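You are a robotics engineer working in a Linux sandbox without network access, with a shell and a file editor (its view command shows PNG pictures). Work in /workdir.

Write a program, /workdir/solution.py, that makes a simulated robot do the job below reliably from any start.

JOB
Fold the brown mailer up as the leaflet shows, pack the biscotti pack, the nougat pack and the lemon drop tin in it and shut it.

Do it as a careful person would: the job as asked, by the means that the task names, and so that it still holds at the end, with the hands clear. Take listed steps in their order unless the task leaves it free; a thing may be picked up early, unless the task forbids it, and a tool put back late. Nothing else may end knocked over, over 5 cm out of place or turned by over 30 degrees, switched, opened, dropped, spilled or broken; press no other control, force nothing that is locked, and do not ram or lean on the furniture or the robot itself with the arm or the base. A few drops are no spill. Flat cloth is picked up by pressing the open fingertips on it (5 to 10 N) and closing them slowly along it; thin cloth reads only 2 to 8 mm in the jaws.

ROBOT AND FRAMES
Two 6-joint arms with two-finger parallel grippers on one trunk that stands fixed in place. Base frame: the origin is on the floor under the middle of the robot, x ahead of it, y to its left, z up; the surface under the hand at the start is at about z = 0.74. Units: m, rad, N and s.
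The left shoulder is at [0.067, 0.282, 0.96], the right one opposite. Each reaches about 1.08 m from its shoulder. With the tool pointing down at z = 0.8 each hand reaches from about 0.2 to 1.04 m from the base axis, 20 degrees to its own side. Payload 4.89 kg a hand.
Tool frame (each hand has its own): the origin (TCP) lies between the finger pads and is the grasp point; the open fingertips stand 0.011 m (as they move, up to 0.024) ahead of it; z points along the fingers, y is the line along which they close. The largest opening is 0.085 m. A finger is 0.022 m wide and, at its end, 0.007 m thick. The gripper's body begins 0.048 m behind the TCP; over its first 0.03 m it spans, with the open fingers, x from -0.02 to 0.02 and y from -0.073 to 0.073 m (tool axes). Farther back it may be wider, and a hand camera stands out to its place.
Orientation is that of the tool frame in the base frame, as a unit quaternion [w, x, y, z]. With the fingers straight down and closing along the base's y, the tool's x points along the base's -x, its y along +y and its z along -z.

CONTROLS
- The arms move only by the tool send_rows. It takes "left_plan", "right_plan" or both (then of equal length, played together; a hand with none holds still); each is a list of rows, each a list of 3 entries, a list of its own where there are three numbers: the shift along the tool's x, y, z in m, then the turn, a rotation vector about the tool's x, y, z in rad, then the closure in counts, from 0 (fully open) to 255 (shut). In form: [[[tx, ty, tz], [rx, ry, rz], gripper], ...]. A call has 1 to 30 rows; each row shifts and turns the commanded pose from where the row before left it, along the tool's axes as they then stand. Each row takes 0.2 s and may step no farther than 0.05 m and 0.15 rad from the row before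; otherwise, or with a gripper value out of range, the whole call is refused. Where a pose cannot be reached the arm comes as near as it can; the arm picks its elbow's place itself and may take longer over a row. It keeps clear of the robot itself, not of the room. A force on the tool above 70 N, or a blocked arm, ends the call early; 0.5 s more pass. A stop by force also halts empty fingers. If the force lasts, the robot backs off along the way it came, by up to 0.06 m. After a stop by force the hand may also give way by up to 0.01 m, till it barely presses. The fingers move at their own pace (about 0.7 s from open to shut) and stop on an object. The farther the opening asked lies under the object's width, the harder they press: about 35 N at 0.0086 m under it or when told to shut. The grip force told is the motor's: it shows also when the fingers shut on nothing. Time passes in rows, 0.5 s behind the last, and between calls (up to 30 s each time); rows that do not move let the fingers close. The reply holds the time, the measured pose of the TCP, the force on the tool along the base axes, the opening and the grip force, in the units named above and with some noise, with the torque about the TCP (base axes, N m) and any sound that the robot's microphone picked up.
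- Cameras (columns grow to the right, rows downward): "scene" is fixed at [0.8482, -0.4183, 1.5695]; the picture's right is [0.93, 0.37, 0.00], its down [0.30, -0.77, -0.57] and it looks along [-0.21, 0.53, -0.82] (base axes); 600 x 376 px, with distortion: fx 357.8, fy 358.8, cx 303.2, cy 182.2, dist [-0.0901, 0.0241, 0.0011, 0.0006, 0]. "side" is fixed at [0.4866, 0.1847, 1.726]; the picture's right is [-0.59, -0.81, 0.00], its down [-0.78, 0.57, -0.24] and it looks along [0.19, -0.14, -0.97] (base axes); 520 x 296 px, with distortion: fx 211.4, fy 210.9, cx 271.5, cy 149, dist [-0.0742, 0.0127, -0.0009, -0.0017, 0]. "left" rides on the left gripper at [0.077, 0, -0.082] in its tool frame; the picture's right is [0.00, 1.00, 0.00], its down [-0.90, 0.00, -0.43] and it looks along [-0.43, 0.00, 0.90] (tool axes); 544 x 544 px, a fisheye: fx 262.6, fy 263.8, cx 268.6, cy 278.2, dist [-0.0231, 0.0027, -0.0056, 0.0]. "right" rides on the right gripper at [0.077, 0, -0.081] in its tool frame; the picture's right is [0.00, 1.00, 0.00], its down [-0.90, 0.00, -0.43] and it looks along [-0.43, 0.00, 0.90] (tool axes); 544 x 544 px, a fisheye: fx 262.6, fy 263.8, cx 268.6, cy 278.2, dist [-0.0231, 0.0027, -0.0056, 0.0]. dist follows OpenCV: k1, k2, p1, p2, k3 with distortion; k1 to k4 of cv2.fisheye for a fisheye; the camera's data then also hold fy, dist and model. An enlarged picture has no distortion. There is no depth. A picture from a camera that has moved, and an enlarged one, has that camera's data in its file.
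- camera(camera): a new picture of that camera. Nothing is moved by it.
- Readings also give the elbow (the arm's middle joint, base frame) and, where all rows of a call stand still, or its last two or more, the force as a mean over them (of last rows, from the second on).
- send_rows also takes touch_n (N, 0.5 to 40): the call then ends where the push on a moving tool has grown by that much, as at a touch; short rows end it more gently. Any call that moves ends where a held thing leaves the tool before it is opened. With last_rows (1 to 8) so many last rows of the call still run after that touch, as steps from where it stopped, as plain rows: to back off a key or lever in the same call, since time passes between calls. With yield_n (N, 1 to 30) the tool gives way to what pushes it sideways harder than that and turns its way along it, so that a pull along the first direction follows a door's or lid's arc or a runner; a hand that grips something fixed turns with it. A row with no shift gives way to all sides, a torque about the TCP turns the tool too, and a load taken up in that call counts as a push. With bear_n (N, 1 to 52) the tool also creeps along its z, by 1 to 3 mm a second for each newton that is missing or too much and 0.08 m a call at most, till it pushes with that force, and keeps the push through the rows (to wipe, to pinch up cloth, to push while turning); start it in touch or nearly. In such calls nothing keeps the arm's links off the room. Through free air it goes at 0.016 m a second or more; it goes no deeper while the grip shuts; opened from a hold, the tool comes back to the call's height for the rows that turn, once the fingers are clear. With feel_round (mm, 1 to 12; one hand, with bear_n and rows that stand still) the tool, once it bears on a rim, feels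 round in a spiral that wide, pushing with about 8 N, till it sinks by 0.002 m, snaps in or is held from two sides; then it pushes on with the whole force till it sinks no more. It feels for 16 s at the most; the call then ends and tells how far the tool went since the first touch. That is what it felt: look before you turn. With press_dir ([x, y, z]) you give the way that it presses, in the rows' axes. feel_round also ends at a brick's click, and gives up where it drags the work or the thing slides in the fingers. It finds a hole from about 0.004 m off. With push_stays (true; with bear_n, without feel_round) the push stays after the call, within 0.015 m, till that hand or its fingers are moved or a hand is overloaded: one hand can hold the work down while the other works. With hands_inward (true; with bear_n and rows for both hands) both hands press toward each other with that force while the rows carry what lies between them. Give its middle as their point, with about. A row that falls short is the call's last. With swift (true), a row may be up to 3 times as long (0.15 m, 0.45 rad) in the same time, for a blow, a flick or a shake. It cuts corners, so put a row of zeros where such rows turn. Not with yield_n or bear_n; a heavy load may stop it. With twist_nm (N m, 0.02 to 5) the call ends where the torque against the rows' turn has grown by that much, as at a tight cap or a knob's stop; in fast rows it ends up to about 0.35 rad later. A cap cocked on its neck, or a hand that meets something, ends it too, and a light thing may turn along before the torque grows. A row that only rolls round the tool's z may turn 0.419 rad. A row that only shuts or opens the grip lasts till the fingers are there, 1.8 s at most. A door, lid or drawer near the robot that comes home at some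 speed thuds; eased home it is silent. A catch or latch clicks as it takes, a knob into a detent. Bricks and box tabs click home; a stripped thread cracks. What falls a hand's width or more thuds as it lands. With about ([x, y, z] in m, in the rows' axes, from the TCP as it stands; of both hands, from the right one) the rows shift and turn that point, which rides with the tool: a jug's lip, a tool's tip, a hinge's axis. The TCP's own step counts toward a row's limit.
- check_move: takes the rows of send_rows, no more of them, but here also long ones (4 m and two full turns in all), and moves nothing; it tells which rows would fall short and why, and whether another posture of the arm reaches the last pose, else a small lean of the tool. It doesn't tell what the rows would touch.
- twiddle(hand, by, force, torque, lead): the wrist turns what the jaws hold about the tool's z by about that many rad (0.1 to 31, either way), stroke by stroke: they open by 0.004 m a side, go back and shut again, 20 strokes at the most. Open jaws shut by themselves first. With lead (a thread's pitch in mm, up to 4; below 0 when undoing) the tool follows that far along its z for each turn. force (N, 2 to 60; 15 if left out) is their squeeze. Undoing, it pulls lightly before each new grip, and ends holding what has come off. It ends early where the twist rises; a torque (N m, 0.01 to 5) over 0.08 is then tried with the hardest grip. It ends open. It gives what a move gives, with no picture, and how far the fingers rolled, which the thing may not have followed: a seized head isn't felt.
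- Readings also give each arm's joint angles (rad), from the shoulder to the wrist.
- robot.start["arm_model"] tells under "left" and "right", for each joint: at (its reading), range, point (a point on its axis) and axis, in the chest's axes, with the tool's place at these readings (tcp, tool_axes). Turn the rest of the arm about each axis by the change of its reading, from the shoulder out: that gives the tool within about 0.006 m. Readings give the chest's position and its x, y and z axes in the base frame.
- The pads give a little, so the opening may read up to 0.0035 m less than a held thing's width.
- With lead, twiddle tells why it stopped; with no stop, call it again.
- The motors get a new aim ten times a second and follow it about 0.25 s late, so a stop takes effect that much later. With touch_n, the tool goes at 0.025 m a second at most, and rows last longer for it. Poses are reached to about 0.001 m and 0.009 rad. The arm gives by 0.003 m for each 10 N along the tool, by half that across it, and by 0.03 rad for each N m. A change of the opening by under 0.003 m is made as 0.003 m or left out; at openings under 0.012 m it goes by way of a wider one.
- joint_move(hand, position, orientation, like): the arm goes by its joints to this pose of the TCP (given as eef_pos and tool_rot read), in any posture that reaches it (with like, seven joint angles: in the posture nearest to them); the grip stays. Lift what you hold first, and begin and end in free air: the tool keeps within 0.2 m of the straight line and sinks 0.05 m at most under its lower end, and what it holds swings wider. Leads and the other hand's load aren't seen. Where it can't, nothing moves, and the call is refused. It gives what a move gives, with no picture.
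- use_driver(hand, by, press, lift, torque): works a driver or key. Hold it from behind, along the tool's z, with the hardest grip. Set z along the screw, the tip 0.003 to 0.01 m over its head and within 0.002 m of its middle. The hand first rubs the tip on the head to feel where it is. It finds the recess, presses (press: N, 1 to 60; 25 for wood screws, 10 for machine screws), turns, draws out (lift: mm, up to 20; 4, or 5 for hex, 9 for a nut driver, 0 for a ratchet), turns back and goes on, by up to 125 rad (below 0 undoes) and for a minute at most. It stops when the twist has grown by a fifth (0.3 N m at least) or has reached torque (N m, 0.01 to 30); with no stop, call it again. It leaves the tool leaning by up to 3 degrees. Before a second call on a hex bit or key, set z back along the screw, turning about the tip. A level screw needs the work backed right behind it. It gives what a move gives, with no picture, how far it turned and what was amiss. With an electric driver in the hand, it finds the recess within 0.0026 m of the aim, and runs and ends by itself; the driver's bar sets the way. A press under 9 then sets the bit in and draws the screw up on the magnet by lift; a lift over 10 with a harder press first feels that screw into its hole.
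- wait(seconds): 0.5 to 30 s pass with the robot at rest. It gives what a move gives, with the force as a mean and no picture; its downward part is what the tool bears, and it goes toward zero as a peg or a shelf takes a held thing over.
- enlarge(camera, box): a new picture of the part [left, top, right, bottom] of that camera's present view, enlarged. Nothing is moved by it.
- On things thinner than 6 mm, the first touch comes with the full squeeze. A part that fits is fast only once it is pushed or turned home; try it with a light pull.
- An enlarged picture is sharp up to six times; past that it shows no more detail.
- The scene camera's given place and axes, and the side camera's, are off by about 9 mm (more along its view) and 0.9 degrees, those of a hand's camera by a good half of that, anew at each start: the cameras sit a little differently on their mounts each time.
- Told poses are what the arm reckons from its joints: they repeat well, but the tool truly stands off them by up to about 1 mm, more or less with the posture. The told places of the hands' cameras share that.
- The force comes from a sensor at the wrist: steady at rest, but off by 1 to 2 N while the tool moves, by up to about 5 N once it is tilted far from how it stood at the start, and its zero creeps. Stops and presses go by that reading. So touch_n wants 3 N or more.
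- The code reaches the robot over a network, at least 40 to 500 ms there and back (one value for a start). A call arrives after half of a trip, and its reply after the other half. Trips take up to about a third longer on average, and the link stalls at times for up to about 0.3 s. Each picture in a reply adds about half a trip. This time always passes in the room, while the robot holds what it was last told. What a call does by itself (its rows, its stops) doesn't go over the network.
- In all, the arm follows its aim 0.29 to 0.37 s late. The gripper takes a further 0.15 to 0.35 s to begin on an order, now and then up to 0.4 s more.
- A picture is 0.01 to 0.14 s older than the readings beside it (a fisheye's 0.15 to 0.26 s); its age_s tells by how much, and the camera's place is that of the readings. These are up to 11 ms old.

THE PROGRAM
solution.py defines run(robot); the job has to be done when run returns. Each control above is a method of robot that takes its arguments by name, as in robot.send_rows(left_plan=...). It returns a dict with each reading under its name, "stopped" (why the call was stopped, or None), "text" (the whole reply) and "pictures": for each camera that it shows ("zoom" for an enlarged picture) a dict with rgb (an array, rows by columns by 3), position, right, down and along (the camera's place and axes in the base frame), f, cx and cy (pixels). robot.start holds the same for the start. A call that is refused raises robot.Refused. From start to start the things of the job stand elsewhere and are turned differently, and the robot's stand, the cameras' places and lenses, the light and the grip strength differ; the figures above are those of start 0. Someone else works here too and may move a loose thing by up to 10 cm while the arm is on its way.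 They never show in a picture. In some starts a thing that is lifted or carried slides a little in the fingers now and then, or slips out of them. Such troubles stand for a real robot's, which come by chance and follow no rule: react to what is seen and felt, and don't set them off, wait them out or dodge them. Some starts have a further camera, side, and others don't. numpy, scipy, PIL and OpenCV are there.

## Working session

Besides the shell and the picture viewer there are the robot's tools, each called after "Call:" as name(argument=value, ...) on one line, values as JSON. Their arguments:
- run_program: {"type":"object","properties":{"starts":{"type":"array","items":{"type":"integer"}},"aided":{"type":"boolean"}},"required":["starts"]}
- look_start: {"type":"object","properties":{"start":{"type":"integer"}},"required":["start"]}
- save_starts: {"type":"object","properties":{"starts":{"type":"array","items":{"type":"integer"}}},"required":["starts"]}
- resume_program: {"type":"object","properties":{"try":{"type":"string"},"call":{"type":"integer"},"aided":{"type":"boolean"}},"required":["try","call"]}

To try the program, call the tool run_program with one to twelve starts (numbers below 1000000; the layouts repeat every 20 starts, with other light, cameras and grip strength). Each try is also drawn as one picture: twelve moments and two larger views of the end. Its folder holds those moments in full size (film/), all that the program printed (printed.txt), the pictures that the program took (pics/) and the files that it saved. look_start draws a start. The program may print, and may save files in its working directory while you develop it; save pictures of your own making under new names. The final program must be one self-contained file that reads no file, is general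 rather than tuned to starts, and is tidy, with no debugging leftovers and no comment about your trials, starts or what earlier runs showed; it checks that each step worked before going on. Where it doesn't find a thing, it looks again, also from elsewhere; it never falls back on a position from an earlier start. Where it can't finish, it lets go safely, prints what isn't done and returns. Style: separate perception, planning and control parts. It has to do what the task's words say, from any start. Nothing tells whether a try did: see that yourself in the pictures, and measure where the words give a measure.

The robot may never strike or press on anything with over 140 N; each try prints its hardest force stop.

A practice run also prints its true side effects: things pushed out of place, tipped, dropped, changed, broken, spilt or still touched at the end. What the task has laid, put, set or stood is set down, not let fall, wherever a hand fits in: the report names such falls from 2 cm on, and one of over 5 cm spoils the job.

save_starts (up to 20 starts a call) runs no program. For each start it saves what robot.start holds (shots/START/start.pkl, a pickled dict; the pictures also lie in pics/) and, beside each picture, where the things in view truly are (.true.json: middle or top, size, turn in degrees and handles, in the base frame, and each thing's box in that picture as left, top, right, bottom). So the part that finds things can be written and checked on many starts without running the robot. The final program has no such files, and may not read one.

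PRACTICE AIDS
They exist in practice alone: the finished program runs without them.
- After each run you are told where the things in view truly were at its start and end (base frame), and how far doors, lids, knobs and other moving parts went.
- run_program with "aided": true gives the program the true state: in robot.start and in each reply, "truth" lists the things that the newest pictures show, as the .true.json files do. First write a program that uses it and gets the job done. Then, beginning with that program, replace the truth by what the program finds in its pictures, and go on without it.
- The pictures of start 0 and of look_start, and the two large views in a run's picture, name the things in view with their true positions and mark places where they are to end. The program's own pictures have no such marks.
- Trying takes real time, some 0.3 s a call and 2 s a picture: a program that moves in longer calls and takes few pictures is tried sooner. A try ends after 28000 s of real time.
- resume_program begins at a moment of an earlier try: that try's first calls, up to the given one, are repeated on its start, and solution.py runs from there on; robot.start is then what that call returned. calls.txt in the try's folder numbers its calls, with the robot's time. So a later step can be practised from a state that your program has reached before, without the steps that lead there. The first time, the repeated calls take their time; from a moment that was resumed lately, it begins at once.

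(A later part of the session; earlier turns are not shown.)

```bash
cd /workdir && cat src/d_planning.py
```

```text
# ======================================================================================================
# Planning: where things go
# ======================================================================================================

# Opposite edges of the flat blank: the point between them, the direction to the left hand's, half their distance.
SPANS = [(np.array(middle), sign * across, half) for middle, across, half in (
    ([0, 76.5, 0], X, 144.8), ([0, -76.5, 0], X, 144.8), ([0, 175.7, 0], X, 135.9), ([28, 77.9, 0], Y, 189.6))
    for sign in (1, -1)]
FARTHEST = 570.0
SPOTS = {BISCOTTI: (-24.0, -1.0, CARD), NOUGAT: (-24.0, -1.0, CARD + BISCOTTI.thickness), TIN: (59.0, -1.0, CARD)}


def bare_spot(table, near):
    """A spot of bare table with room around it, near a point."""
    points = grid_points(near[2])
    cost = np.where(grown(~table.bare, 45), np.inf, np.linalg.norm(points - near, axis=-1))
    return points[np.unravel_index(np.argmin(cost), GRID_SIZE)]


def choose_workplace(table, z):
    """Where to fold: lid away from the robot, clear of the furniture, the front wall well on the top."""
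    def cost(frame):
        room, rest = table.to_fixed(frame.point(MAILER.rim)).min(), table.to_edge(frame.point([25, -125, 0]))[0]
        x, y, _ = frame.origin
        return 0.2 * abs(x - 555) + 0.5 * abs(y) + 3 * max(0, 35 - room) + 3 * max(0, 30 - rest)

    return min((Frame([x, y, z], -90) for x in range(420, 700, 5) for y in range(-120, 121, 20)), key=cost)


def folding_place(workplace):
    """With its walls up, the mailer has to be near enough for the hands to reach behind it."""
    return Frame(np.minimum(workplace.origin, [FARTHEST, np.inf, np.inf]), workplace.yaw)


def blank_path(table, start, goal):
    """Close-set frames that lead the flat blank to the goal while it keeps off the furniture."""
    def room(frame):
        return table.to_fixed(frame.point(MAILER.rim)).min()

    middle, swing = 45 * Y, wrap(goal.yaw - start.yaw)
    a, b = start.point(middle), goal.point(middle)
    count = int(max(np.linalg.norm(b - a) / 8, abs(swing) / 2.5)) + 2
    path = []
    for k, share in enumerate(np.linspace(0, 1, count + 1)):
        yaw = start.yaw + share * swing
        wanted = min(20, room(start) + 4 * k, room(goal) + 4 * (count - k))
        options = [Frame(a + share * (b - a) - turn(Z, yaw) @ middle - back * X, yaw) for back in range(0, 120, 3)]
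        path.append(next((frame for frame in options if room(frame) >= wanted), options[-1]))
    return path


def between_pads(frame, span, height, play):
    """Poses that set one pad of each hand against two opposite edges of the flat blank."""
    middle, across, half = span
    poses = {}
    for hand, s in SIDE.items():
        R = axes(leaning(-s * across, 6), np.cross(Z, across))
        poses[hand] = frame.pose(middle - s * (half + play) * across + height * Z, R, 64, pad(R, 64, -s * across))
    return poses


def first_stroke(table, path):
    """The span by which the hands can take the blank farthest along its path, and that part of the path."""
    def askew(frame, span):
        return abs(wrap(heading(frame.R @ span[1]) - 90))

    def fits(frame, span):
        pads = [frame.point(span[0] + s * (span[2] + 10) * span[1]) for s in (-1, 1)]
        return askew(frame, span) < 72 and table.to_edge(pads).min() > 12 and table.to_fixed(pads).min() > 40

    strokes = [(span, list(itertools.takewhile(lambda frame: fits(frame, span), path))) for span in SPANS]
    return max(strokes, key=lambda stroke: len(stroke[1]))


def zone_of_work(path):
    """The cells that the blank sweeps or that the hands need around its final place."""
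    swept = np.any([footprint(MAILER, state_of(frame)) for frame in path], axis=0)
    final = np.any([footprint(MAILER, state_of(frame)) for frame in (path[-1], folding_place(path[-1]))], axis=0)
    return grown(swept, 25) | grown(final, 70)


def parking_place(table, zone, shape, goods):
    """The nearest free place outside the zone of work."""
    state = goods[shape]
    others = np.any([footprint(s, goods[s]) for s in goods if s is not shape], axis=0)
    points = grid_points(state["z"])
    far = np.linalg.norm(points - frame_of(state).origin, axis=-1)
    in_reach = (points[..., 0] > 340) & (np.hypot(points[..., 0], np.abs(points[..., 1]) - 282) < 800)
    for margin in (1.0, 0.5):
        blocked = grown(zone, 15) | grown(~table.top, 50 * margin) | grown(table.fixed, 70 * margin) | grown(others, 60 * margin)
        options = []
        for yaw in (0, 90):
            outline = footprint(shape, dict(x=0, y=0, z=0, yaw=yaw), (41, 41), -20 * CELL)
            cost = np.where((cv2.dilate(np.uint8(blocked), outline) == 0) & in_reach, far, np.inf)
            cell = np.unravel_index(np.argmin(cost), GRID_SIZE)
            options.append((cost[cell], yaw, points[cell]))
        cost, yaw, point = min(options, key=lambda option: option[0])
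        if np.isfinite(cost):
            return Frame(point, yaw)
    raise Trouble(f"there is no free place for the {shape.name}")


def grasp(hand, shape, frame, extra=0.0):
    """The grip from above across a good's width, the camera toward the robot and the hand's own side."""
    own_side = np.array([-1, -SIDE[hand], 0])
    camera = frame.R[:, 0] * np.sign(frame.R[:, 0] @ own_side + 1e-9)
    pose = Frame(frame.origin, 0).pose(5 * Z, axes(-Z, camera), shape.width)
    return pose.opened(min(OPEN, shape.width + extra))


def free_grasp(hand, shape, state, to_obstacle):
    """The grip whose open fingers have the most room."""
    def merit(pose):
        fingers = [pose.p + pose.R @ [x, s * (pose.opening / 2 + 7), 0] for x in (-11, 0, 11) for s in (-1, 1)]
        return min(to_obstacle(fingers).min(), 10) + 0.2 * pose.opening

    yaws = (45 * SIDE[hand], 0, 90, -45 * SIDE[hand]) if shape is TIN else (state["yaw"],)
    return max((grasp(hand, shape, frame_of({**state, "yaw": yaw}), extra) for yaw in yaws for extra in (32, 22, 12)),
               key=merit)


def extent(shape, state, box):
    """How far a good reaches from the tray's middle, along its length and across."""
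    return np.abs(box.local(frame_of(state).point(shape.rim))[:, :2]).max(axis=0)


def lookout(hand, point, outward=0.0, ahead=0.0):
    """A pose high beside a point; the camera is on the robot's side or turned outward from there."""
    s = SIDE[hand]
    return Frame(point, 0).pose([ahead, -s * 210, 300], axes(-Z, [-cos(outward), -s * sin(outward), 0]), OPEN)


# ======================================================================================================
# Planning: hand poses on the mailer
# ======================================================================================================

class Crease:
    """A fold line, the direction in which its panel lies when flat and the one to which it rises."""

    def __init__(self, origin, out, up=Z):
        self.origin, self.out, self.up = np.array(origin, float), unit(out), unit(up)

    def along(self, deg):
        return cos(deg) * self.out + sin(deg) * self.up

    def behind(self, deg):
        return sin(deg) * self.out - cos(deg) * self.up

    def at(self, deg, radius, off=0.0):
        return self.origin + radius * self.along(deg) + off * self.behind(deg)


FRONT = Crease([0, -HALF_Y, CARD / 2], -Y)
PRISED = Crease([25, -HALF_Y, CARD / 2], -Y)
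BACK = Crease([0, HALF_Y, CARD / 2], Y)
LID = Crease([0, 55.5, WALL + CARD / 2], Z, -Y)

# Stages of rolling a side wall: the inner pad's x, the fingertips' z, the opening and the hand's lean.
STAND_UP = [(215, 130, 80, 10), (215, 68, 80, 10), (165, 82, 80, 10), (110, 96, 80, 10), (92, 90, 80, 10), (78, 76, 80, 10)]
STAND_UP_AGAIN = [(215, 130, 80, 10), (215, 72, 80, 10), (100, 72, 80, 10), (78, 68, 80, 10)]
ROLL_IN = [(71, 62, 80, 10), (70, 52, 80, 10), (66, 46, 40, 10), (65, 28, 37, 10), (65, 13, 37, 10), (72, 13, 30, 10),
           (78, 13, 23, 10), (84, 13, 17, 10), (88, 13, 13, 10), (85, 13, 19, 10), (85, 33, 19, 45), (94.7, 33, SHUT, 45)]


def side_crease(hand):
    return Crease([SIDE[hand] * HALF_X, 0, CARD / 2], SIDE[hand] * X)


def tuck_crease(lid):
    return Crease(LID.at(lid, LID_LENGTH), LID.along(lid), -LID.behind(lid))


def pad(R, opening, toward):
    """The middle of the tip of that finger's pad which stands on the given side."""
    return np.array([0, np.sign(R[:, 1] @ toward) * opening / 2, 0])


def knuckle(R, toward):
    """The spot of the shut fingertips that stands out most toward a direction."""
    d = np.clip(6 * R.T @ unit(toward), -1, 1)
    return np.array([11 * d[0], 5 * d[1], 0])


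def swung(box, crease, pose, deg):
    """A pose turned about a fold line."""
    Q, centre = turn(box.R @ np.cross(crease.out, crease.up), deg), box.point(crease.origin)
    return Pose(centre + Q @ (pose.p - centre), Q @ pose.R, pose.opening)


def carried(pose, old, new):
    """The pose that keeps its place on a thing which moves from one frame to another."""
    return Pose(new.point(old.local(pose.p)), new.R @ old.R.T @ pose.R, pose.opening)


def aside(box, hand, height, opening=SHUT):
    """Where an idle hand waits and watches."""
    return Frame(box.origin, -90).pose([SIDE[hand] * 250, -40, height], axes(-Z, [SIDE[hand], -1, 0]), opening)


def behind_corner(box, hand):
    """Where a hand's camera sees the shut lid's front edge against the table."""
    return box.pose([SIDE[hand] * 170, 130, 110], axes(-Z, SIDE[hand] * X))


def on_base(box, hand, z):
    """The shut fingertips hold the base down: the left hand behind the front wall, the right one in the middle."""
    spot, R = {LEFT: ((-5, 12), axes(leaning([-1, 0.6, 0], 42), [-1, -1, 0])),
               RIGHT: ((0, -10), axes(leaning([1, -0.6, 0], 20), -Y))}[hand]
    return box.pose([*spot, z], R, SHUT, knuckle(R, -Z))


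def at_front_edge(box, z, opening=50):
    """The right hand's outer pad stands just before the flat front wall's end."""
    R = axes(leaning(-Y, np.degrees(4.6 / opening)), X)
    return box.pose([25, -HALF_Y - WALL - 6, z], R, opening, pad(R, opening, -Y))


def cradle(box, crease, length, deg, slope, camera, opening, overlap):
    """The outer finger, rising at `slope`, carries a panel's end."""
    R = axes(-crease.along(slope), camera)
    tip = crease.at(deg, length, CARD / 2) - overlap * crease.along(max(deg, slope))
    return box.pose(tip, R, opening, pad(R, opening, crease.behind(slope)))


def front_grip(box, hand, deg, x=25, lean=0, radius=36):
    s = SIDE[hand]
    return box.pose(FRONT.at(deg, radius) + s * x * X, axes(-cos(lean) * FRONT.along(deg) - sin(lean) * s * X, s * X))


def under_lid(box, deg):
    """The left hand's lower finger lies under the lid's far corner, at the root of the wing."""
    x, radius = np.interp(deg, [7.5, 90], [72, 62]), np.interp(deg, [7.5, 90], [169, 148])
    fingers, behind = leaning(-X, 45), BACK.behind(deg)
    jaws = unit(behind - fingers * (behind @ fingers))
    tip = BACK.at(deg, radius, CARD / 2) - x * X + (87 - x) * behind * (fingers @ behind) / fingers[0]
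    return box.pose(tip, np.column_stack([np.cross(jaws, fingers), jaws, fingers]), OPEN, [0, OPEN / 2, 0])


def lid_grip(box, hand, back, lid):
    """The pinch on the lid across its wing."""
    s = SIDE[hand]
    upright = box.pose(BACK.at(90, 142) + s * 56 * X, axes(leaning(s * X, 45), s * X))
    return swung(box, BACK, swung(box, LID, upright, lid), back - 90)


def behind_ear(box, hand, wall, wall_deg, deg, off=CARD / 2):
    s, stages = SIDE[hand], [0, 60, 90, 115, 140, 160]
    columns = {FRONT: ([35, 35, 35, 30, 22, 15], [12, 3, 0, -3, -8, -14], [0, 0, 0, 0, 0, 0]),
               BACK: ([40, 40, 35, 25, 15, 10], [15, -5, -25, -30, -35, -35], [0, 8, 12, 8, -1, -7])}[wall]
    outward, backward, give = (np.interp(deg, stages, column) for column in columns)
    tilt = wall_deg + give
    ear = Crease(wall.at(tilt, 28) + s * 94.8 * X, s * X, -wall.behind(tilt))
    R = axes(-wall.along(tilt) - tan(outward) * s * X - tan(backward) * wall.behind(tilt), s * X)
    return box.pose(ear.at(deg, 37, off), R, SHUT, knuckle(R, -ear.behind(deg)))


def side_grip(box, hand, deg, slope):
    """The pinch on the inner wall, just beyond the outer wall's end."""
    side = side_crease(hand)
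    tip = side.at(deg, 58) + 7 * side.along((deg + slope) / 2) + 28 * side.along(slope)
    return box.pose(tip, axes(-side.along(slope) + 0.14 * Y, -Y))


def straddle(box, hand, x, z, opening, lean):
    """The fingers stand on both sides of a side wall, the inner pad at x."""
    y = np.interp(lean, [10, 45], [0, 3])
    return box.pose([SIDE[hand] * (x + opening / 2), y, z], axes(leaning(-Y, lean), -Y), opening)


def on_wall_top(box, side, x, z):
    """The other hand reaches across the tray and bears on a side wall's top."""
    s = SIDE[side]
    R = axes([1.43 * s, 0.42, -1], [-0.3 * s, -1, 0])
    return box.pose([s * x, 13, z], R, SHUT, knuckle(R, -Z))


def top_grip(box, hand, lid, tuck=None):
    """The pinch from above on the lid's far end or, with its angle given, on the tuck flap."""
    s = SIDE[hand]
    pose = box.pose(LID.at(0, 92 if tuck is None else LID_LENGTH + 17) + s * 30 * X, axes(leaning(s * X, 20), s * X))
    return swung(box, LID, swung(box, tuck_crease(0), pose, tuck or 0), lid)


def behind_wing(box, hand, lid, deg, off=CARD / 2):
    s, stages = SIDE[hand], [0, 45, 90, 115, 140, 160]
    outward, forward = np.interp(deg, stages, [40, 40, 40, 35, 30, 24]), np.interp(deg, stages, [-12, -5, 10, 25, 35, 40])
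    wing = Crease(LID.at(0, 66) + s * 86.9 * X, s * X, -Y)
    R = axes([-s * tan(outward), tan(forward), -1], s * X)
    return swung(box, LID, box.pose(wing.at(deg, 37, off), R, SHUT, knuckle(R, -wing.behind(deg))), lid)


def on_rim(box, x, z):
    """The right hand's shut fingertips bear on the right wall's top from outside."""
    return box.pose([x, -15, z], axes(leaning(X, 22), X), SHUT, [-4, 0, 0])


def on_lid(box, lid, lean, opening):
    """The left hand's far fingertip bears on the lid's outside."""
    R = axes(leaning(-Y, lean), -X)
    return box.pose(LID.at(lid, 80, -1), R, opening, pad(R, opening, Y))


def astride(box, lid, tuck, opening=None):
    """One fingertip bears on the lid and the other on the tuck flap."""
    span = LID.at(lid, 80, -1) - tuck_crease(lid).at(tuck, 32, -1)
    return on_lid(box, lid, heading(span[1:]), opening or np.linalg.norm(span))
```

```bash
cd /workdir && cat src/b_things.py src/c_perception.py
```

```text
# ======================================================================================================
# The things of the job
# ======================================================================================================

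CARD, WALL, HALF_X, HALF_Y, LID_LENGTH = 2.8, 57.7, 98.2, 54.0, 104.7


class Shape:
    """Convex panels of one thickness, hinged to each other.

    Each panel is (name, parent, a point of its hinge, its direction from there, outline), all lying flat.
    A state is a dict with x, y, z, yaw and the fold angles under the panels' names.
    `period` is the turn after which the shape looks the same again.
    """

    def __init__(self, name, colour, thickness, period, panels):
        self.name, self.colour, self.thickness, self.period, self.panels = name, colour, thickness, period, panels
        self.outlines = [np.array(panel[4], float) for panel in panels]
        self.length, self.width = np.ptp(np.vstack(self.outlines), axis=0)
        rims, normals, owners = [], [], []
        for k, outline in enumerate(self.outlines):
            for a, b in zip(outline, np.roll(outline, -1, axis=0)):
                normal = unit([b[1] - a[1], a[0] - b[0]])
                normal *= np.sign(normal @ (a - outline.mean(axis=0)))
                count = max(1, int(np.linalg.norm(b - a) / 5))
                rims += [[*(a + (b - a) * (i + 0.5) / count), 0] for i in range(count)]
                normals += [[*normal, 0]] * count
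                owners += [k] * count
        self.rim, self.normal, self.owner = np.array(rims), np.array(normals), np.array(owners)

    def placing(self, state):
        """Each panel's turn and shift from the flat drawing to the base frame."""
        placed = {None: (turn(Z, state["yaw"]), np.array([state["x"], state["y"], state["z"]]))}
        for name, parent, hinge, out, _ in self.panels:
            R, shift = placed[parent]
            if parent:
                fold, pivot = turn([out[1], -out[0], 0], state.get(name, 0.0)), np.array([*hinge, self.thickness / 2])
                R, shift = R @ fold, shift + R @ (pivot - fold @ pivot)
            placed[name] = R, shift
        return [np.array(part) for part in zip(*(placed[panel[0]] for panel in self.panels))]

    def place(self, state, points, owners):
        turns, shifts = self.placing(state)
        return np.einsum("nij,nj->ni", turns[owners], points) + shifts[owners]


def mailer_panels():
    def panel(name, parent, hinge, out, outline):
        across = np.abs(out[::-1])
        return name, parent, hinge, out, [np.add(hinge, np.multiply(out, u) + across * v) for u, v in outline]

    def mirrored(half):
        return half + [(u, -v) for u, v in half[::-1]]

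    wall = mirrored([(0, 94.8), (WALL, 94.8)])
    lid_y = HALF_Y + WALL
    panels = [panel("base", None, (0, -HALF_Y), (0, 1), mirrored([(0, HALF_X), (2 * HALF_Y, HALF_X)])),
              panel("front", "base", (0, -HALF_Y), (0, -1), wall),
              panel("back", "base", (0, HALF_Y), (0, 1), wall),
              panel("lid", "back", (0, lid_y), (0, 1), mirrored([(0, 86.9), (LID_LENGTH, 86.9)])),
              panel("tuck", "lid", (0, lid_y + LID_LENGTH), (0, 1), mirrored([(0, 82), (33, 82), (46, 76), (51, 62)]))]
    ear = [(0, 3), (0, 56), (26, 54), (50, 40), (50, 5)]
    wing = [(0, 2), (15, 7), (33, 23), (49, 48), (49, 80), (0, 98)]
    for hand, s in SIDE.items():
        panels += [
            panel(hand + " front ear", "front", (s * 94.8, -HALF_Y), (s, 0), [(u, -v) for u, v in ear]),
            panel(hand + " back ear", "back", (s * 94.8, HALF_Y), (s, 0), ear),
            panel(hand + " wing", "lid", (s * 86.9, lid_y), (s, 0), wing),
            panel(hand + " outer", "base", (s * HALF_X, 0), (s, 0), mirrored([(0, 52.6), (58, 52.6)])),
            panel(hand + " top", hand + " outer", (s * (HALF_X + 58), 0), (s, 0), mirrored([(0, 52), (7, 52)])),
            panel(hand + " inner", hand + " top", (s * (HALF_X + 65), 0), (s, 0), mirrored([(0, 50), (56.3, 48)]))]
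    return panels


def pack_shape(name, colour, length, width, height):
    outline = np.array([(1, 1), (-1, 1), (-1, -1), (1, -1)]) * [length / 2, width / 2]
    return Shape(name, colour, height, 180, [("body", None, None, None, outline)])


def tin_shape(colour):
    outline = [(23 * cos(deg), 23 * sin(deg)) for deg in range(0, 360, 10)]
    return Shape("lemon drop tin", colour, 21, 4, [("body", None, None, None, outline)])


MAILER = Shape("mailer", "brown", CARD, 360, mailer_panels())
BISCOTTI = pack_shape("biscotti pack", "red", 115, 38, 22)
NOUGAT = pack_shape("nougat pack", "blue", 115, 30, 18)
TIN, TIN_RIM = tin_shape("cream"), tin_shape("gold")
GOODS = (BISCOTTI, NOUGAT, TIN)


def frame_of(state):
    return Frame([state["x"], state["y"], state["z"]], state["yaw"])


def state_of(frame):
    return dict(zip("xyz", frame.origin), yaw=frame.yaw)


# ======================================================================================================
# Perception
# ======================================================================================================

CELL = 4.0
GRID_LOW, GRID_SIZE = np.array([120.0, -900.0]), (280, 450)


def grid_points(z):
    cells = np.stack(np.indices(GRID_SIZE), axis=-1) * CELL + GRID_LOW
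    return np.dstack([cells, np.full(GRID_SIZE, z)])


def sample(image, pixels, order=1):
    return map_coordinates(image, [pixels[..., 1], pixels[..., 0]], order=order, output=float)


def table_tone(warm, leafy, light, usual):
    """The table's colour in a picture: near the one usual for that camera, else that of the bluest large area."""
    def tone(pixels):
        return [np.median(feature[pixels]) for feature in (warm, leafy, light)]

    lit = (light > 4.7) & (np.abs(leafy - 0.01) < 0.06)
    usual = usual or tone(lit & (warm < np.percentile(warm[lit], 8) + 0.12))
    top = lit & (np.abs(warm - usual[0]) < 0.13) & (np.abs(leafy - usual[1]) < 0.04)
    return tone(top) if top.sum() > 3000 else usual


class View:
    """One picture, its camera model and the colour classes of its pixels, judged against the table's tone.

    `mount` is the camera's correction: a shift and a turn in its own axes, shared by all of its pictures.
    """

    def __init__(self, picture, mount, usual_tone=None):
        self.lens, self.mount = picture, mount
        self.position = np.array(picture["position"]) * 1000
        self.axes = np.column_stack([picture[k] for k in ("right", "down", "along")])
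        red, green, blue = cv2.split(cv2.GaussianBlur(picture["rgb"].astype(np.float32), (0, 0), 0.8) + 4)
        warm, leafy, light = np.log(red / blue), np.log(green / np.sqrt(red * blue)), np.log(red + green + blue)
        self.tone = base = table_tone(warm, leafy, light, usual_tone)
        warm, leafy, light = warm - base[0], leafy - base[1], light - base[2]
        self.table = (warm > -0.3) & (warm < 0.19) & (np.abs(leafy) < 0.045) & (light > -1.0)
        card = (warm > 0.58) & (warm < 1.5) & (leafy > -0.04) & (leafy < 0.22)
        self.colours = {"brown": card & (light > -1.5),
                        "red": (warm > 0.5) & (leafy < -0.08),
                        "blue": (warm < 0.05) & (leafy < -0.06),
                        "cream": (warm > np.where(light > 0.35, 0.2, 0.42)) & (leafy > -0.04) & (light > -1.5),
                        "gold": (warm > 0.7) & (leafy > 0.18) & (light > -1.3)}
        self.backdrop = self.table | self.colours["red"] | self.colours["blue"]
        self.inside = card & (light > -2.8)
        self.contrasts = dict.fromkeys(self.colours, red - np.exp(base[0]) * blue)
        self.contrasts["blue"] = np.exp(base[1] + base[0] / 2) * blue - green

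    def project(self, points):
        """Pixels of base-frame points; what the camera cannot see comes to lie far outside the picture."""
        lens = self.lens
        tilt = Rotation.from_rotvec(np.radians(self.mount[3:])).as_matrix()
        x, y, z = np.moveaxis(((points - self.position) @ self.axes - self.mount[:3]) @ tilt, -1, 0)
        r = np.hypot(x, y) + 1e-9
        angle = np.minimum(np.arctan2(r, z), 1.3)
        if lens.get("model") == "fisheye":
            k = lens["dist"]
            stretch = angle * np.polyval([k[3], k[2], k[1], k[0], 1], angle ** 2) / r
            u, v = x * stretch, y * stretch
        else:
            u, v = x * np.tan(angle) / r, y * np.tan(angle) / r
            k1, k2, p1, p2, k3 = lens.get("dist") if lens.get("dist") is not None else np.zeros(5)
            r2 = u * u + v * v
            gain = np.polyval([k3, k2, k1, 1], np.minimum(r2, 2.0))
            u, v = u * gain + 2 * p1 * u * v + p2 * (r2 + 2 * u * u), v * gain + p1 * (r2 + 2 * v * v) + 2 * p2 * u * v
        return np.stack([lens["f"] * u + lens["cx"], (lens.get("fy") or lens["f"]) * v + lens["cy"]], axis=-1)

    def scale(self, points):
        """Pixels per millimetre at these points."""
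        return self.lens["f"] / np.linalg.norm(points - self.position, axis=-1)

    def cover(self, shape, state):
        """The pixels that a shape would cover."""
        mask = np.zeros(self.table.shape, np.uint8)
        for k, (R, shift) in enumerate(zip(*shape.placing(state))):
            flat = np.vstack([np.pad(shape.outlines[k], ((0, 0), (0, 1))), shape.rim[shape.owner == k][::4]])
            pixels = self.project(np.vstack([flat, flat + shape.thickness * Z]) @ R.T + shift)
            cv2.fillConvexPoly(mask, cv2.convexHull(np.round(pixels * 8).astype(np.int32)), 1, shift=3)
        return mask

    def edges(self, shape, state, reach):
        """Pairs points of a shape's silhouette with the nearest edges between its colour and the ground's."""
        along = np.cross(Z, shape.normal)
        low, high, ahead, out = (self.project(shape.place(state, shape.rim + d, shape.owner)) for d in
                                 (0, shape.thickness * Z, along, shape.normal))
        normal = unit((ahead - low)[:, ::-1] * [1, -1] + 1e-9)
        normal *= np.where(np.sum((out - low) * normal, axis=1) < 0, -1, 1)[:, None]
        upper = np.sum((high - low) * normal, axis=1) > 0
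        points = shape.rim + np.outer(upper, shape.thickness * Z)
        pixels = np.where(upper[:, None], high, low)
        scale = self.scale(shape.place(state, points, shape.owner))
        keep = (sample(self.cover(shape, state), pixels + 2.5 * normal, 0) == 0) & \
               (np.linalg.norm(ahead - low, axis=1) > 0.3 * scale)
        points, owners, pixels, normal, scale = (a[keep] for a in (points, shape.owner, pixels, normal, scale))
        span = np.clip(reach * scale, 2, 60)
        offsets = np.arange(-np.ceil(span.max(initial=2)) - 3, np.ceil(span.max(initial=2)) + 3.1, 0.5)
        line = pixels[:, None] + offsets[:, None] * normal[:, None]
        level = sample(self.contrasts[shape.colour], line)
        body = self.colours[shape.colour]
        ground = (self.backdrop if shape is MAILER else self.backdrop | self.inside) & ~body
        fall = np.roll(level, 2, axis=1) - np.roll(level, -2, axis=1)
        before, after = np.roll(fall, 1, axis=1), np.roll(fall, -1, axis=1)
        found = (fall > 4) & (fall >= before) & (fall > after) & (np.abs(offsets) <= span[:, None]) & \
                (np.roll(sample(body, line, 0), 4, axis=1) > 0) & \
                (np.roll(sample(ground, line, 0), -6, axis=1) > 0)
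        rows = np.flatnonzero(found.any(axis=1))
        best = np.argmin(np.where(found, np.abs(offsets), np.inf), axis=1)[rows]
        a, b, c = before[rows, best], fall[rows, best], after[rows, best]
        seen = pixels[rows] + (offsets[best] + 0.25 * (a - c) / (a - 2 * b + c))[:, None] * normal[rows]
        return points[rows], owners[rows], seen, normal[rows], scale[rows]

    def shares(self, shape, state):
        """The areas (mm2) of its own colour and of bare table inside a shape's silhouette."""
        mask = self.cover(shape, state) > 0
        area = self.scale(frame_of(state).origin) ** -2
        return area * np.array([np.count_nonzero(mask & self.colours[shape.colour]), np.count_nonzero(mask & self.table)])


def shares(shape, state, views):
    return sum(view.shares(shape, state) for view in views)


def agreement(shape, state, views):
    own, bare = shares(shape, state, views)
    return own - bare


def climb(shape, state, views, sizes, rounds=3):
    """Shifts the named values of a state by ever smaller steps for as long as it covers the thing better."""
    best = agreement(shape, state, views)
    for level in range(rounds):
        improved = True
        while improved:
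            improved = False
            for (name, size), sign in itertools.product(sizes.items(), (1, -1)):
                trial = {**state, name: state.get(name, 0.0) + sign * size / 2 ** level}
                score = agreement(shape, trial, views)
                if score > best + 2:
                    state, best, improved = trial, score, True
    return state


def fit(shape, state, views, spread, reaches=(12, 8, 5, 3, 3), mounts=()):
    """Fits a shape's silhouette to the pictures.

    `spread` names the free values with their uncertainty; `mounts` are camera corrections that are adjusted
    along, in place. Returns the state, the uncertainty left in each free value and the share of edges that fit.
    """
    names = list(spread)
    sigma = np.array([*spread.values(), *[6, 6, 6, 0.6, 0.6, 0.6] * len(mounts)], float)
    prior = np.array([state.get(name, 0.0) for name in names] + [0.0] * 6 * len(mounts))
    values = np.concatenate([prior[:len(names)], *mounts])

    def adopt(values):
        for k, mount in enumerate(mounts):
            mount[:] = values[len(names) + 6 * k:][:6]
        return {**state, **dict(zip(names, values))}

    def misses(values):
        now = adopt(values)
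        return np.concatenate([np.sum((view.project(shape.place(now, points, owners)) - seen) * normal, axis=1) / scale
                               for view, (points, owners, seen, normal, scale) in zip(views, pairs)])

    for reach in reaches:
        pairs = [view.edges(shape, adopt(values), reach) for view in views]
        noise = np.concatenate([0.6 + 0.6 / pair[4] for pair in pairs])
        miss = misses(values)
        slope = np.column_stack([(misses(values + 0.01 * d) - miss) / 0.01 for d in np.eye(len(values))])
        change = np.zeros(len(values))
        for _ in range(6):
            weight = noise ** -2 / (1 + ((miss + slope @ change) / (0.3 * reach * noise)) ** 2)
            information = slope.T @ (slope * weight[:, None]) + np.diag(sigma ** -2)
            change = np.linalg.solve(information, (prior - values) / sigma ** 2 - slope.T @ (weight * miss))
        values = values + change
    doubt = np.sqrt(np.diag(np.linalg.inv(information)))
    return adopt(values), dict(zip(names, doubt)), np.count_nonzero(np.abs(miss + slope @ change) < noise) / max(len(miss), 20)


def from_above(views, z, mask_of):
    """How many of the views show a colour class at each cell of the table's grid, taken at height z."""
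    points = grid_points(z)
    return sum(sample(mask_of(view), view.project(points), 0) for view in views).astype(np.float32)


def table_top(views, z):
    """The cells seen as bare table, and the whole top around them."""
    bare = cv2.morphologyEx(np.uint8(from_above(views, z, lambda v: v.table) > 0), cv2.MORPH_OPEN, np.ones((5, 5)))
    count, labels, stats, _ = cv2.connectedComponentsWithStats(bare)
    require(count > 1, "the table is not in sight")
    areas = stats[1:, cv2.CC_STAT_AREA]
    bare = np.isin(labels, 1 + np.flatnonzero(areas > 0.25 * areas.max()))
    top = np.zeros(GRID_SIZE, np.uint8)
    cv2.fillConvexPoly(top, cv2.convexHull(cv2.findNonZero(np.uint8(bare))), 1)
    return bare, top > 0


def footprint(shape, state, size=GRID_SIZE, low=GRID_LOW):
    mask = np.zeros(size, np.uint8)
    frame = frame_of(state)
    for outline in shape.outlines:
        cells = (frame.point(np.pad(outline, ((0, 0), (0, 1))))[:, :2] - low) / CELL
        cv2.fillConvexPoly(mask, np.round(cells[:, ::-1] * 8).astype(np.int32), 1, shift=3)
    return mask


def grown(mask, by):
    return cv2.distanceTransform(np.uint8(mask == 0), cv2.DIST_L2, 5) * CELL <= by


def search(shape, views, z, region):
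    """The place and turn at which a flat-lying shape best explains the views, within a region of the grid.

    The tin is much the colour of the card, so the lemon on its label has to be there as well.
    """
    own, bare, gold = (from_above(views, z + shape.thickness, mask_of) for mask_of in
                       (lambda v: v.colours[shape.colour], lambda v: v.table, lambda v: v.colours["gold"]))
    evidence, gold = (np.float32(count / np.maximum(own + bare, 1) * region) for count in (own - bare, gold))
    bonus = cv2.blur(gold, (3, 3)) - cv2.blur(gold, (7, 7)) - 0.45 if shape is TIN else 0
    half = int(np.linalg.norm(shape.rim, axis=1).max() / CELL) + 6
    best = (-np.inf, None)
    for yaw in range(0, shape.period, 4):
        inside = footprint(shape, dict(x=0, y=0, z=0, yaw=yaw), (2 * half + 1,) * 2, -half * CELL)
        around = grown(inside, 14) & ~grown(inside, 5)
        score = bonus + cv2.filter2D(evidence, -1, np.float32(inside / inside.sum() - 0.4 * around / around.sum()),
                                     borderType=cv2.BORDER_CONSTANT)
        cell = np.unravel_index(np.argmax(score), GRID_SIZE)
        if score[cell] > best[0]:
            best = score[cell], dict(zip("xy", GRID_LOW + CELL * np.array(cell)), z=z, yaw=float(yaw))
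    return best


def find(shape, views, z, region):
    """The state of a flat-lying shape, or None if it is not in sight."""
    score, state = search(shape, views, z, region)
    if score < 0.7:
        return None
    if shape is TIN:
        return confirm(shape, state, views)
    return fit(shape, state, views, dict(x=15, y=15, yaw=8), (16, 10, 6, 4, 3))[0]


def confirm(shape, state, views, **spread):
    """The refined state of a good that is about where it was thought to be, else None."""
    for model in (TIN, TIN_RIM) if shape is TIN else (shape,):
        found, doubt, quality = fit(model, state, views, dict(x=10, y=10, yaw=8, **spread), (12, 8, 5, 3))
        own, bare = shares(shape, found, views)
        if quality > 0.55 and bare < 0.25 * own and max(doubt["x"], doubt["y"]) < 1.2:
            return found
    return None


def support(shape, state, views):
    """The length (mm) of the pictures' edges that lie on a shape's silhouette, less a toll for bare table inside it."""
    length = -0.03 * shares(shape, state, views)[1]
    for view in views:
        points, owners, seen, normal, scale = view.edges(shape, state, 3)
        miss = np.sum((view.project(shape.place(state, points, owners)) - seen) * normal, axis=1)
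        seen, scale = (a[np.abs(miss) < 0.6 + 1.5 * scale] for a in (seen, scale))
        crowd = np.maximum(0, 1 - np.linalg.norm(seen[:, None] - seen, axis=2) / (5 * scale)).sum(axis=0)
        length += np.sum(5 / crowd)
    return length


def follow(shape, state, views, angles):
    """The new place of a shape and the named angles; what was known of them yields only to a clearly better fit."""
    def better(guesses, spread):
        fits = [fit(shape, guess, views, spread)[0] for guess in guesses]
        return max([best] + fits, key=lambda found: support(shape, found, views) + 40 * (found is best))

    free = dict(x=6, y=6, yaw=2, **dict.fromkeys(angles, 10))
    best, _, quality = fit(shape, state, views, free)
    own, bare = shares(shape, best, views)
    if quality < 0.6 or bare > 0.05 * own:
        rough = [climb(shape, {**state, "yaw": state["yaw"] + deg}, views, dict(x=24, y=24, yaw=8)) for deg in (0, -30, 30)]
        best = better(rough, free)
    for name in angles:
        degrees = [deg for deg in best[name] + np.arange(-96, 97, 12) if -10 - 25 * (name == "lid") < deg < 98]
        best = better([{**best, name: deg} for deg in degrees], {name: 6})
    return fit(shape, best, views, free, (4, 3, 3))[0]


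def distance_to(mask):
    """A function that tells how far base-frame points are from a mask's cells."""
    field = cv2.distanceTransform(np.uint8(mask == 0), cv2.DIST_L2, 5) * CELL
    return lambda points: sample(field, (np.atleast_2d(points)[:, 1::-1] - GRID_LOW[::-1]) / CELL)


class Table:
    """The top's extent, its bare parts and the furniture that stands on it."""

    def __init__(self, views, z, mailer, goods=None):
        self.bare, self.top = table_top(views, z)
        known = np.any([footprint(*thing) for thing in {MAILER: mailer, **(goods or {})}.items()], axis=0)
        other_things = np.uint8(self.top & ~self.bare & ~grown(known, 10))
        core = cv2.morphologyEx(other_things, cv2.MORPH_OPEN, np.ones((20, 20)))
        self.fixed = grown(core, 30) & (cv2.morphologyEx(other_things, cv2.MORPH_OPEN, np.ones((4, 4))) > 0)
        self.to_fixed, self.to_edge = distance_to(self.fixed), distance_to(~self.top)


class Eyes:
    """Takes pictures and keeps the cameras' corrections."""

    def __init__(self, robot):
        self.robot = robot
        pictures = robot.start["pictures"]
        self.mounts = {camera: np.zeros(6) for camera in pictures}
        self.first = {camera: View(picture, self.mounts[camera]) for camera, picture in pictures.items()}
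        self.fixed = [camera for camera in pictures if camera not in HANDS]

    def view(self, camera, picture):
        return View(picture, self.mounts[camera], self.first[camera].tone)

    def plain(self, cameras=HANDS):
        return [self.view(camera, self.robot.camera(camera=camera)["pictures"][camera]) for camera in cameras]

    def calibrate(self, blank, views, cameras):
        """Corrects the cameras' mounts by the flat blank's outline; returns the blank's state."""
        mounts = [self.mounts[camera] for camera in cameras]
        before = np.array(mounts)
        blank, _, quality = fit(MAILER, blank, views, dict(x=10, y=10, yaw=10), (25, 18, 12, 8, 5, 3, 3), mounts)
        if quality < 0.7:
            for mount, values in zip(mounts, before):
                mount[:] = values
            raise Trouble("the pictures of the blank do not agree")
        return blank

    def enlarged(self, point, radius):
        """Views of the fixed cameras around a point."""
        views = []
        for camera in self.fixed:
            whole = self.first[camera]
            size = np.array(whole.table.shape[::-1])
            half = np.minimum(radius * whole.scale(point) * size / size[1], size / 2)
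            middle = np.clip(whole.project(point), half, size - half)
            box = [int(v) for v in (*(middle - half), *(middle + half))]
            views.append(self.view(camera, self.robot.enlarge(camera=camera, box=box)["pictures"]["zoom"]))
        return views
```

```bash
cd /workdir && cat src/a_basics.py; cat dev/harness.py 2>/dev/null || ls dev
```

```text
"""Folds the brown mailer, packs two packs and a tin in it and shuts it.

Lengths are in millimetres and angles in degrees. The mailer's frame has its origin under the middle
of the base, x along the length (to the robot's right at the workplace) and y toward the lid.
"""
import itertools
import re
from contextlib import suppress
from functools import partial

import cv2
import numpy as np
from scipy.ndimage import map_coordinates
from scipy.spatial.transform import Rotation

# ======================================================================================================
# Geometry
# ======================================================================================================

X, Y, Z = np.eye(3)
LEFT, RIGHT = "left", "right"
HANDS = (LEFT, RIGHT)
SIDE = {LEFT: -1.0, RIGHT: 1.0}
OPEN, SHUT = 85.0, 0.0


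class Trouble(Exception):
    """A step did not work out."""


def require(condition, what):
    if not condition:
        raise Trouble(what)


def unit(v):
    v = np.asarray(v, float)
    return v / np.linalg.norm(v, axis=-1, keepdims=True)


def sin(deg):
    return np.sin(np.radians(deg))


def cos(deg):
    return np.cos(np.radians(deg))


def tan(deg):
    return np.tan(np.radians(deg))


def heading(v):
    return np.degrees(np.arctan2(v[1], v[0]))


def turn(axis, deg):
    x, y, z = unit(axis)
    cross = np.array([[0, -z, y], [z, 0, -x], [-y, x, 0]])
    return np.eye(3) + sin(deg) * cross + (1 - cos(deg)) * cross @ cross


def wrap(deg, period=360.0):
    return (deg + period / 2) % period - period / 2


def steps(a, b, size):
    """Values from just after a up to b, at most `size` apart."""
    return np.linspace(a, b, max(1, int(np.ceil(abs(b - a) / size))) + 1)[1:]


def other(hand):
    return RIGHT if hand == LEFT else LEFT


def axes(fingers, camera):
    """Tool axes with z along `fingers` and x, the camera's side, nearest to `camera`."""
    z = unit(fingers)
    x = unit(np.asarray(camera, float) - z * np.dot(camera, z))
    return np.column_stack([x, np.cross(z, x), z])


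def leaning(toward, deg):
    """The direction of fingers that point down while the hand leans toward a side."""
    return -cos(deg) * Z - sin(deg) * unit(toward)


def tip_ahead(opening):
    """How far the fingertips stand ahead of the TCP at this opening."""
    return 11.0 + 0.935 * (np.sqrt(57.1 ** 2 - (opening / 2 - 4.9) ** 2) - 43.0)


class Pose:
    """The TCP's place, the tool's axes and the jaws' opening, in the base frame."""

    def __init__(self, p, R, opening):
        self.p, self.R, self.opening = np.array(p, float), np.array(R, float), float(opening)

    def shifted(self, by):
        return Pose(self.p + by, self.R, self.opening)

    def backed(self, by):
        return self.shifted(-by * self.R[:, 2])

    def opened(self, opening):
        return Pose(self.p, self.R, opening)

    def tip(self):
        return self.p + self.R[:, 2] * tip_ahead(self.opening)

    def sole(self):
        """The height of the lower pad's tip."""
        return self.tip()[2] - abs(self.R[2, 1]) * self.opening / 2

    def near(self, pose, distance, deg):
        return np.linalg.norm(self.p - pose.p) <= distance and np.trace(self.R.T @ pose.R) >= 1 + 2 * cos(deg)


class Frame:
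    """An upright frame."""

    def __init__(self, origin, yaw):
        self.origin, self.yaw, self.R = np.array(origin, float), float(yaw), turn(Z, yaw)

    def point(self, p):
        return self.origin + np.asarray(p, float) @ self.R.T

    def local(self, p):
        return (np.asarray(p, float) - self.origin) @ self.R

    def pose(self, at, R, opening=SHUT, finger=(0, 0, 0)):
        """The pose that puts a spot of the hand (tool axes, from between the fingertips) at a place."""
        R = self.R @ R
        return Pose(self.point(at) - R @ (np.array(finger, float) + tip_ahead(opening) * Z), R, opening)

    def near(self, frame, distance, deg, period=360.0):
        return (np.linalg.norm((self.origin - frame.origin)[:2]) <= distance
                and abs(wrap(self.yaw - frame.yaw, period)) <= deg)


# ---- DEV HARNESS ----
import sys, pickle, base64, zlib, time, traceback
np.set_printoptions(precision=1, suppress=True, linewidth=220)
_log = open('log.txt', 'w')
def log(*a): print(*a, file=_log, flush=True)
def V(v, d=0): return '[' + ' '.join(f'{x:.{d}f}' for x in v) + ']'
NAMES = {'front wall': 'front', 'back wall': 'back', 'lid': 'lid', 'tuck flap': 'tuck'}
for _h in HANDS:
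    NAMES.update({f'{_h} outer wall': f'{_h} outer', f'{_h} wall top': f'{_h} top', f'{_h} inner wall': f'{_h} inner', f'{_h} front ear': f'{_h} front ear',
                  f'{_h} back ear': f'{_h} back ear', f'{_h} lid wing': f'{_h} wing'})
def short(n): return ''.join({'left': 'L', 'right': 'R', 'front': 'f', 'back': 'b', 'ear': 'E', 'outer': 'out', 'inner': 'in', 'wing': 'W'}.get(w, w) for w in n.split())
SHAPES = {s.name: s for s in GOODS}
class Spy:
    def __init__(s, robot, n):
        s.r, s.n, s.Refused, s.T, s.said, s.job, s.pics, s.where = robot, n, robot.Refused, {}, {}, None, 0, {}
        s.start = dict(robot.start); s.note(robot.start); s.time = robot.start.get('time', 0)
        if not all(c in (s.start.get('pictures') or {}) for c in ('scene', 'left', 'right')):
            s.start['pictures'] = {c: s.camera(camera=c)['pictures'][c] for c in CAMERAS}
        if NO_SIDE: s.start['pictures'] = {c: p for c, p in s.start['pictures'].items() if c != 'side'}
    def note(s, r):
        for t in r.get('truth') or []: s.T[t['name'].replace('brown mailer ', '')] = t
    def truth(s, name='brown mailer'):
        if name not in s.T: return None
        t = s.T[name]; st = dict(x=t['centre'][0] * 1000, y=t['centre'][1] * 1000, z=t['foot_top_z'][0] * 1000, yaw=t['yaw'], tilt=t['tilt'])
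        if name == 'brown mailer': st.update({NAMES.get(n, n): t['now'] for n, t in s.T.items() if 'now' in t})
        return st
    def __getattr__(s, name):
        def f(**k):
            r = getattr(s.r, name)(**k); s.n += 1; s.note(r); s.time = r.get('time', s.time); s.pics += len(r.get('pictures') or {})
            if name in ('send_rows', 'wait'): s.line(name, k, r)
            return r
        return f
    def line(s, name, k, r):
        fr, chain = sys._getframe(2), []
        while fr:
            if type(fr.f_locals.get('self')).__name__ in ('Job', 'Arms') and fr.f_code.co_name not in ('send', 'move', 'go', 'shift', 'attempt', '<lambda>'): chain.append(fr.f_code.co_name)
            fr = fr.f_back
        job = s.job; B = frame_of(job.mailer) if job and job.mailer else Frame([0, 0, 740], 0)
        out = f"{s.n:3d} {'<'.join(chain[:2])}"
        for h in HANDS:
            F = B.R.T @ np.array(r[h + '_contact_force'])
            if h + '_plan' in k:
                w, x, y, z = r[h + '_tool_rot']; p = Pose(np.array(r[h + '_eef_pos']) * 1000, Rotation.from_quat([x, y, z, w]).as_matrix(), r[h + '_opening'] * 1000)
                out += f" {h[0].upper()}{V(B.local(p.tip()), 1 if 'feel' in chain else 0)}w{p.opening:.0f}"
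                if 'clasp' in chain: out += f" g{r[h + '_finger_force']:.0f}"
            if np.linalg.norm(F) > 3.5: out += f" {h[0].upper()}F{V(F)}"
        t = s.truth()
        if t:
            box = f"box{V(B.local([t['x'], t['y'], 0])[:2])}{wrap(t['yaw'] - B.yaw):.0f}" + (f" tilt{t['tilt']}" if t['tilt'] else '')
            if box.replace('-0', '0') != s.said.get('box'): out += ' ' + box.replace('-0', '0'); s.said['box'] = box.replace('-0', '0')
            for n in NAMES.values():
                if n in t and abs(t[n] - s.said.get(n, 0)) > 2: out += f' {short(n)}={t[n]:.0f}'; s.said[n] = t[n]
        for n in SHAPES:
            g = s.truth(n)
            if g and (n not in s.where or np.linalg.norm(s.where[n] - [g['x'], g['y'], g['z']]) > 2):
                s.where[n] = np.array([g['x'], g['y'], g['z']]); out += f" {n[:3]}{V(B.local(s.where[n]))}{wrap(g['yaw'] - B.yaw, 180):.0f}" + (f" tilt{g['tilt']}" if g['tilt'] else '')
        if r.get('stopped') and 'as much as' not in r['stopped']: out += ' STOP ' + r['stopped'].split('):')[-1][:70]
        for line in r.get('text', '').split('\n'):
            if any(w in line for w in ('heard', 'short by')) and line != r.get('stopped'): out += ' NOTE ' + line[:150]
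        log(out)
LOOKS = []
_follow, _find, _calibrate = follow, find, Eyes.calibrate
def errs(st, t, names=(), per=360):
    if not t or st is None: return str(st and V([st['x'], st['y'], st['yaw']], 1))
    return 'err' + V([*(turn(Z, t['yaw']).T @ [st['x'] - t['x'], st['y'] - t['y'], 0])[:2], wrap(st['yaw'] - t['yaw'], per)], 1) + ''.join(f" {short(n)}={st.get(n, 0):.0f}/{t.get(n, np.nan):.0f}" for n in names)
def keep(kind, shape, state, views, extra):
    LOOKS.append(dict(kind=kind, call=S.n, shape=shape.name, state=state and dict(state), truth=S.truth(shape.name if shape is not MAILER else 'brown mailer'), extra=extra,
                      views=[(cv2.imencode('.png', v.lens['rgb'])[1], {'tone': v.tone, **{k: x for k, x in v.lens.items() if k != 'rgb'}}, v.mount.copy()) for v in views]))
    pickle.dump(LOOKS.pop(), open(f'look_{S.n:04d}_{kind}_{shape.name[:3]}.pkl', 'wb'))
def follow(shape, state, views, angles):
    if KEEP: keep('follow', shape, state, views, angles)
    t0 = time.process_time(); st = _follow(shape, state, views, angles); t1 = time.process_time(); own, bare = sum(v.shares(shape, st) for v in views)
    log(f"{S.n:3d}   LOOK {shape.name[:3]}", errs(st, S.truth(shape.name if shape is not MAILER else 'brown mailer'), angles, shape.period), *([] if S.T else [f'{short(n)}={st[n]:.0f}' for n in angles]), f'bare{bare / max(own, 1):.2f} {t1 - t0:.1f}s')
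    return st
def find(shape, views, z, region):
    if KEEP: keep('find', shape, None, views, (z, np.packbits(region)))
    t0 = time.process_time(); st = _find(shape, views, z, region)
    log(f"{S.n:3d}   FIND {shape.name[:3]}", errs(st, S.truth(shape.name if shape is not MAILER else 'brown mailer'), (), shape.period), f'{time.process_time() - t0:.1f}s'); return st
_confirm = confirm
def confirm(shape, state, views, **k):
    if KEEP: keep('confirm', shape, state, views, k)
    st = _confirm(shape, state, views, **k); log(f"{S.n:3d}   CONF {shape.name[:3]}", errs(st, S.truth(shape.name), (), shape.period)); return st
def calibrate(self, blank, views, cameras, *a):
    if KEEP: keep('calib' + cameras[0], MAILER, blank, views, cameras)
    st = _calibrate(self, blank, views, cameras, *a); log(f'{S.n:3d}   CALIB', errs(st, S.truth()), *[c + V(self.mounts[c], 1) for c in cameras]); return st
Eyes.calibrate = calibrate
def dump(job):
    d = {k: v for k, v in vars(job).items() if k not in ('faults', 'arms', 'eyes', 'table', 'goods', 'packed', 'workplace')}
    d.update(goods={s.name: st for s, st in job.goods.items()}, packed=[s.name for s in job.packed], workplace=job.workplace and state_of(job.workplace),
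             table=job.table and [np.packbits(m).tobytes() for m in (job.table.bare, job.table.top, job.table.fixed)], mounts={c: m.tolist() for c, m in job.eyes.mounts.items()},
             aim={h: (p.p.tolist(), p.R.tolist(), p.opening) for h, p in job.arms.aim.items()}, holds=job.arms.holds, n=S.n, tones={c: v.tone for c, v in job.eyes.first.items()})
    return base64.b64encode(zlib.compress(pickle.dumps(d))).decode()
def restore(job, d):
    for c, t in d.pop('tones', {}).items():
        if c in job.eyes.first: job.eyes.first[c].tone = t
    for c, m in d.pop('mounts').items():
        if c in job.eyes.mounts: job.eyes.mounts[c][:] = m
    job.arms.aim = {h: Pose(*p) for h, p in d.pop('aim').items()}; job.arms.holds = d.pop('holds'); d.pop('n')
    job.goods = {SHAPES[n]: st for n, st in d.pop('goods').items()}; job.packed = [SHAPES[n] for n in d.pop('packed')]; job.workplace = frame_of(d.pop('workplace'))
    t = job.table = Table.__new__(Table); t.bare, t.top, t.fixed = (np.unpackbits(np.frombuffer(m, np.uint8)).reshape(GRID_SIZE) > 0 for m in d.pop('table'))
    t.to_fixed, t.to_edge = distance_to(t.fixed), distance_to(~t.top); vars(job).update(d)
_print = print
def print(*a, **k):
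    if 'file' not in k: log('!!', *a)
    _print(*a, **k)
def run(robot):
    global S, CAMERAS
    d = STATE and pickle.loads(zlib.decompress(base64.b64decode(STATE))); CAMERAS = list(d['mounts']) if d else []
    S = Spy(robot, d['n'] if d else 0); job = S.job = Job(S)
    if d: restore(job, d)
    try:
        for k, (what, step, folds) in enumerate(job.plan()):
            if not FIRST <= k <= LAST: continue
            open(f'ck_{k}.txt', 'w').write(f'{S.n} ' + dump(job)); log(f'== {k} {what} (call {S.n}, {S.time:.0f} s)')
            if k in HOOKS: HOOKS[k](job)
            if not job.attempt(what, step, folds, TRIES): log('== FAILED', k); return
        open(f'ck_{LAST + 1}.txt', 'w').write(f'{S.n} ' + dump(job)); log(f'== END (call {S.n}, {S.time:.0f} s)')
    except Exception:
        log('== CRASH', traceback.format_exc()[-1500:])
```

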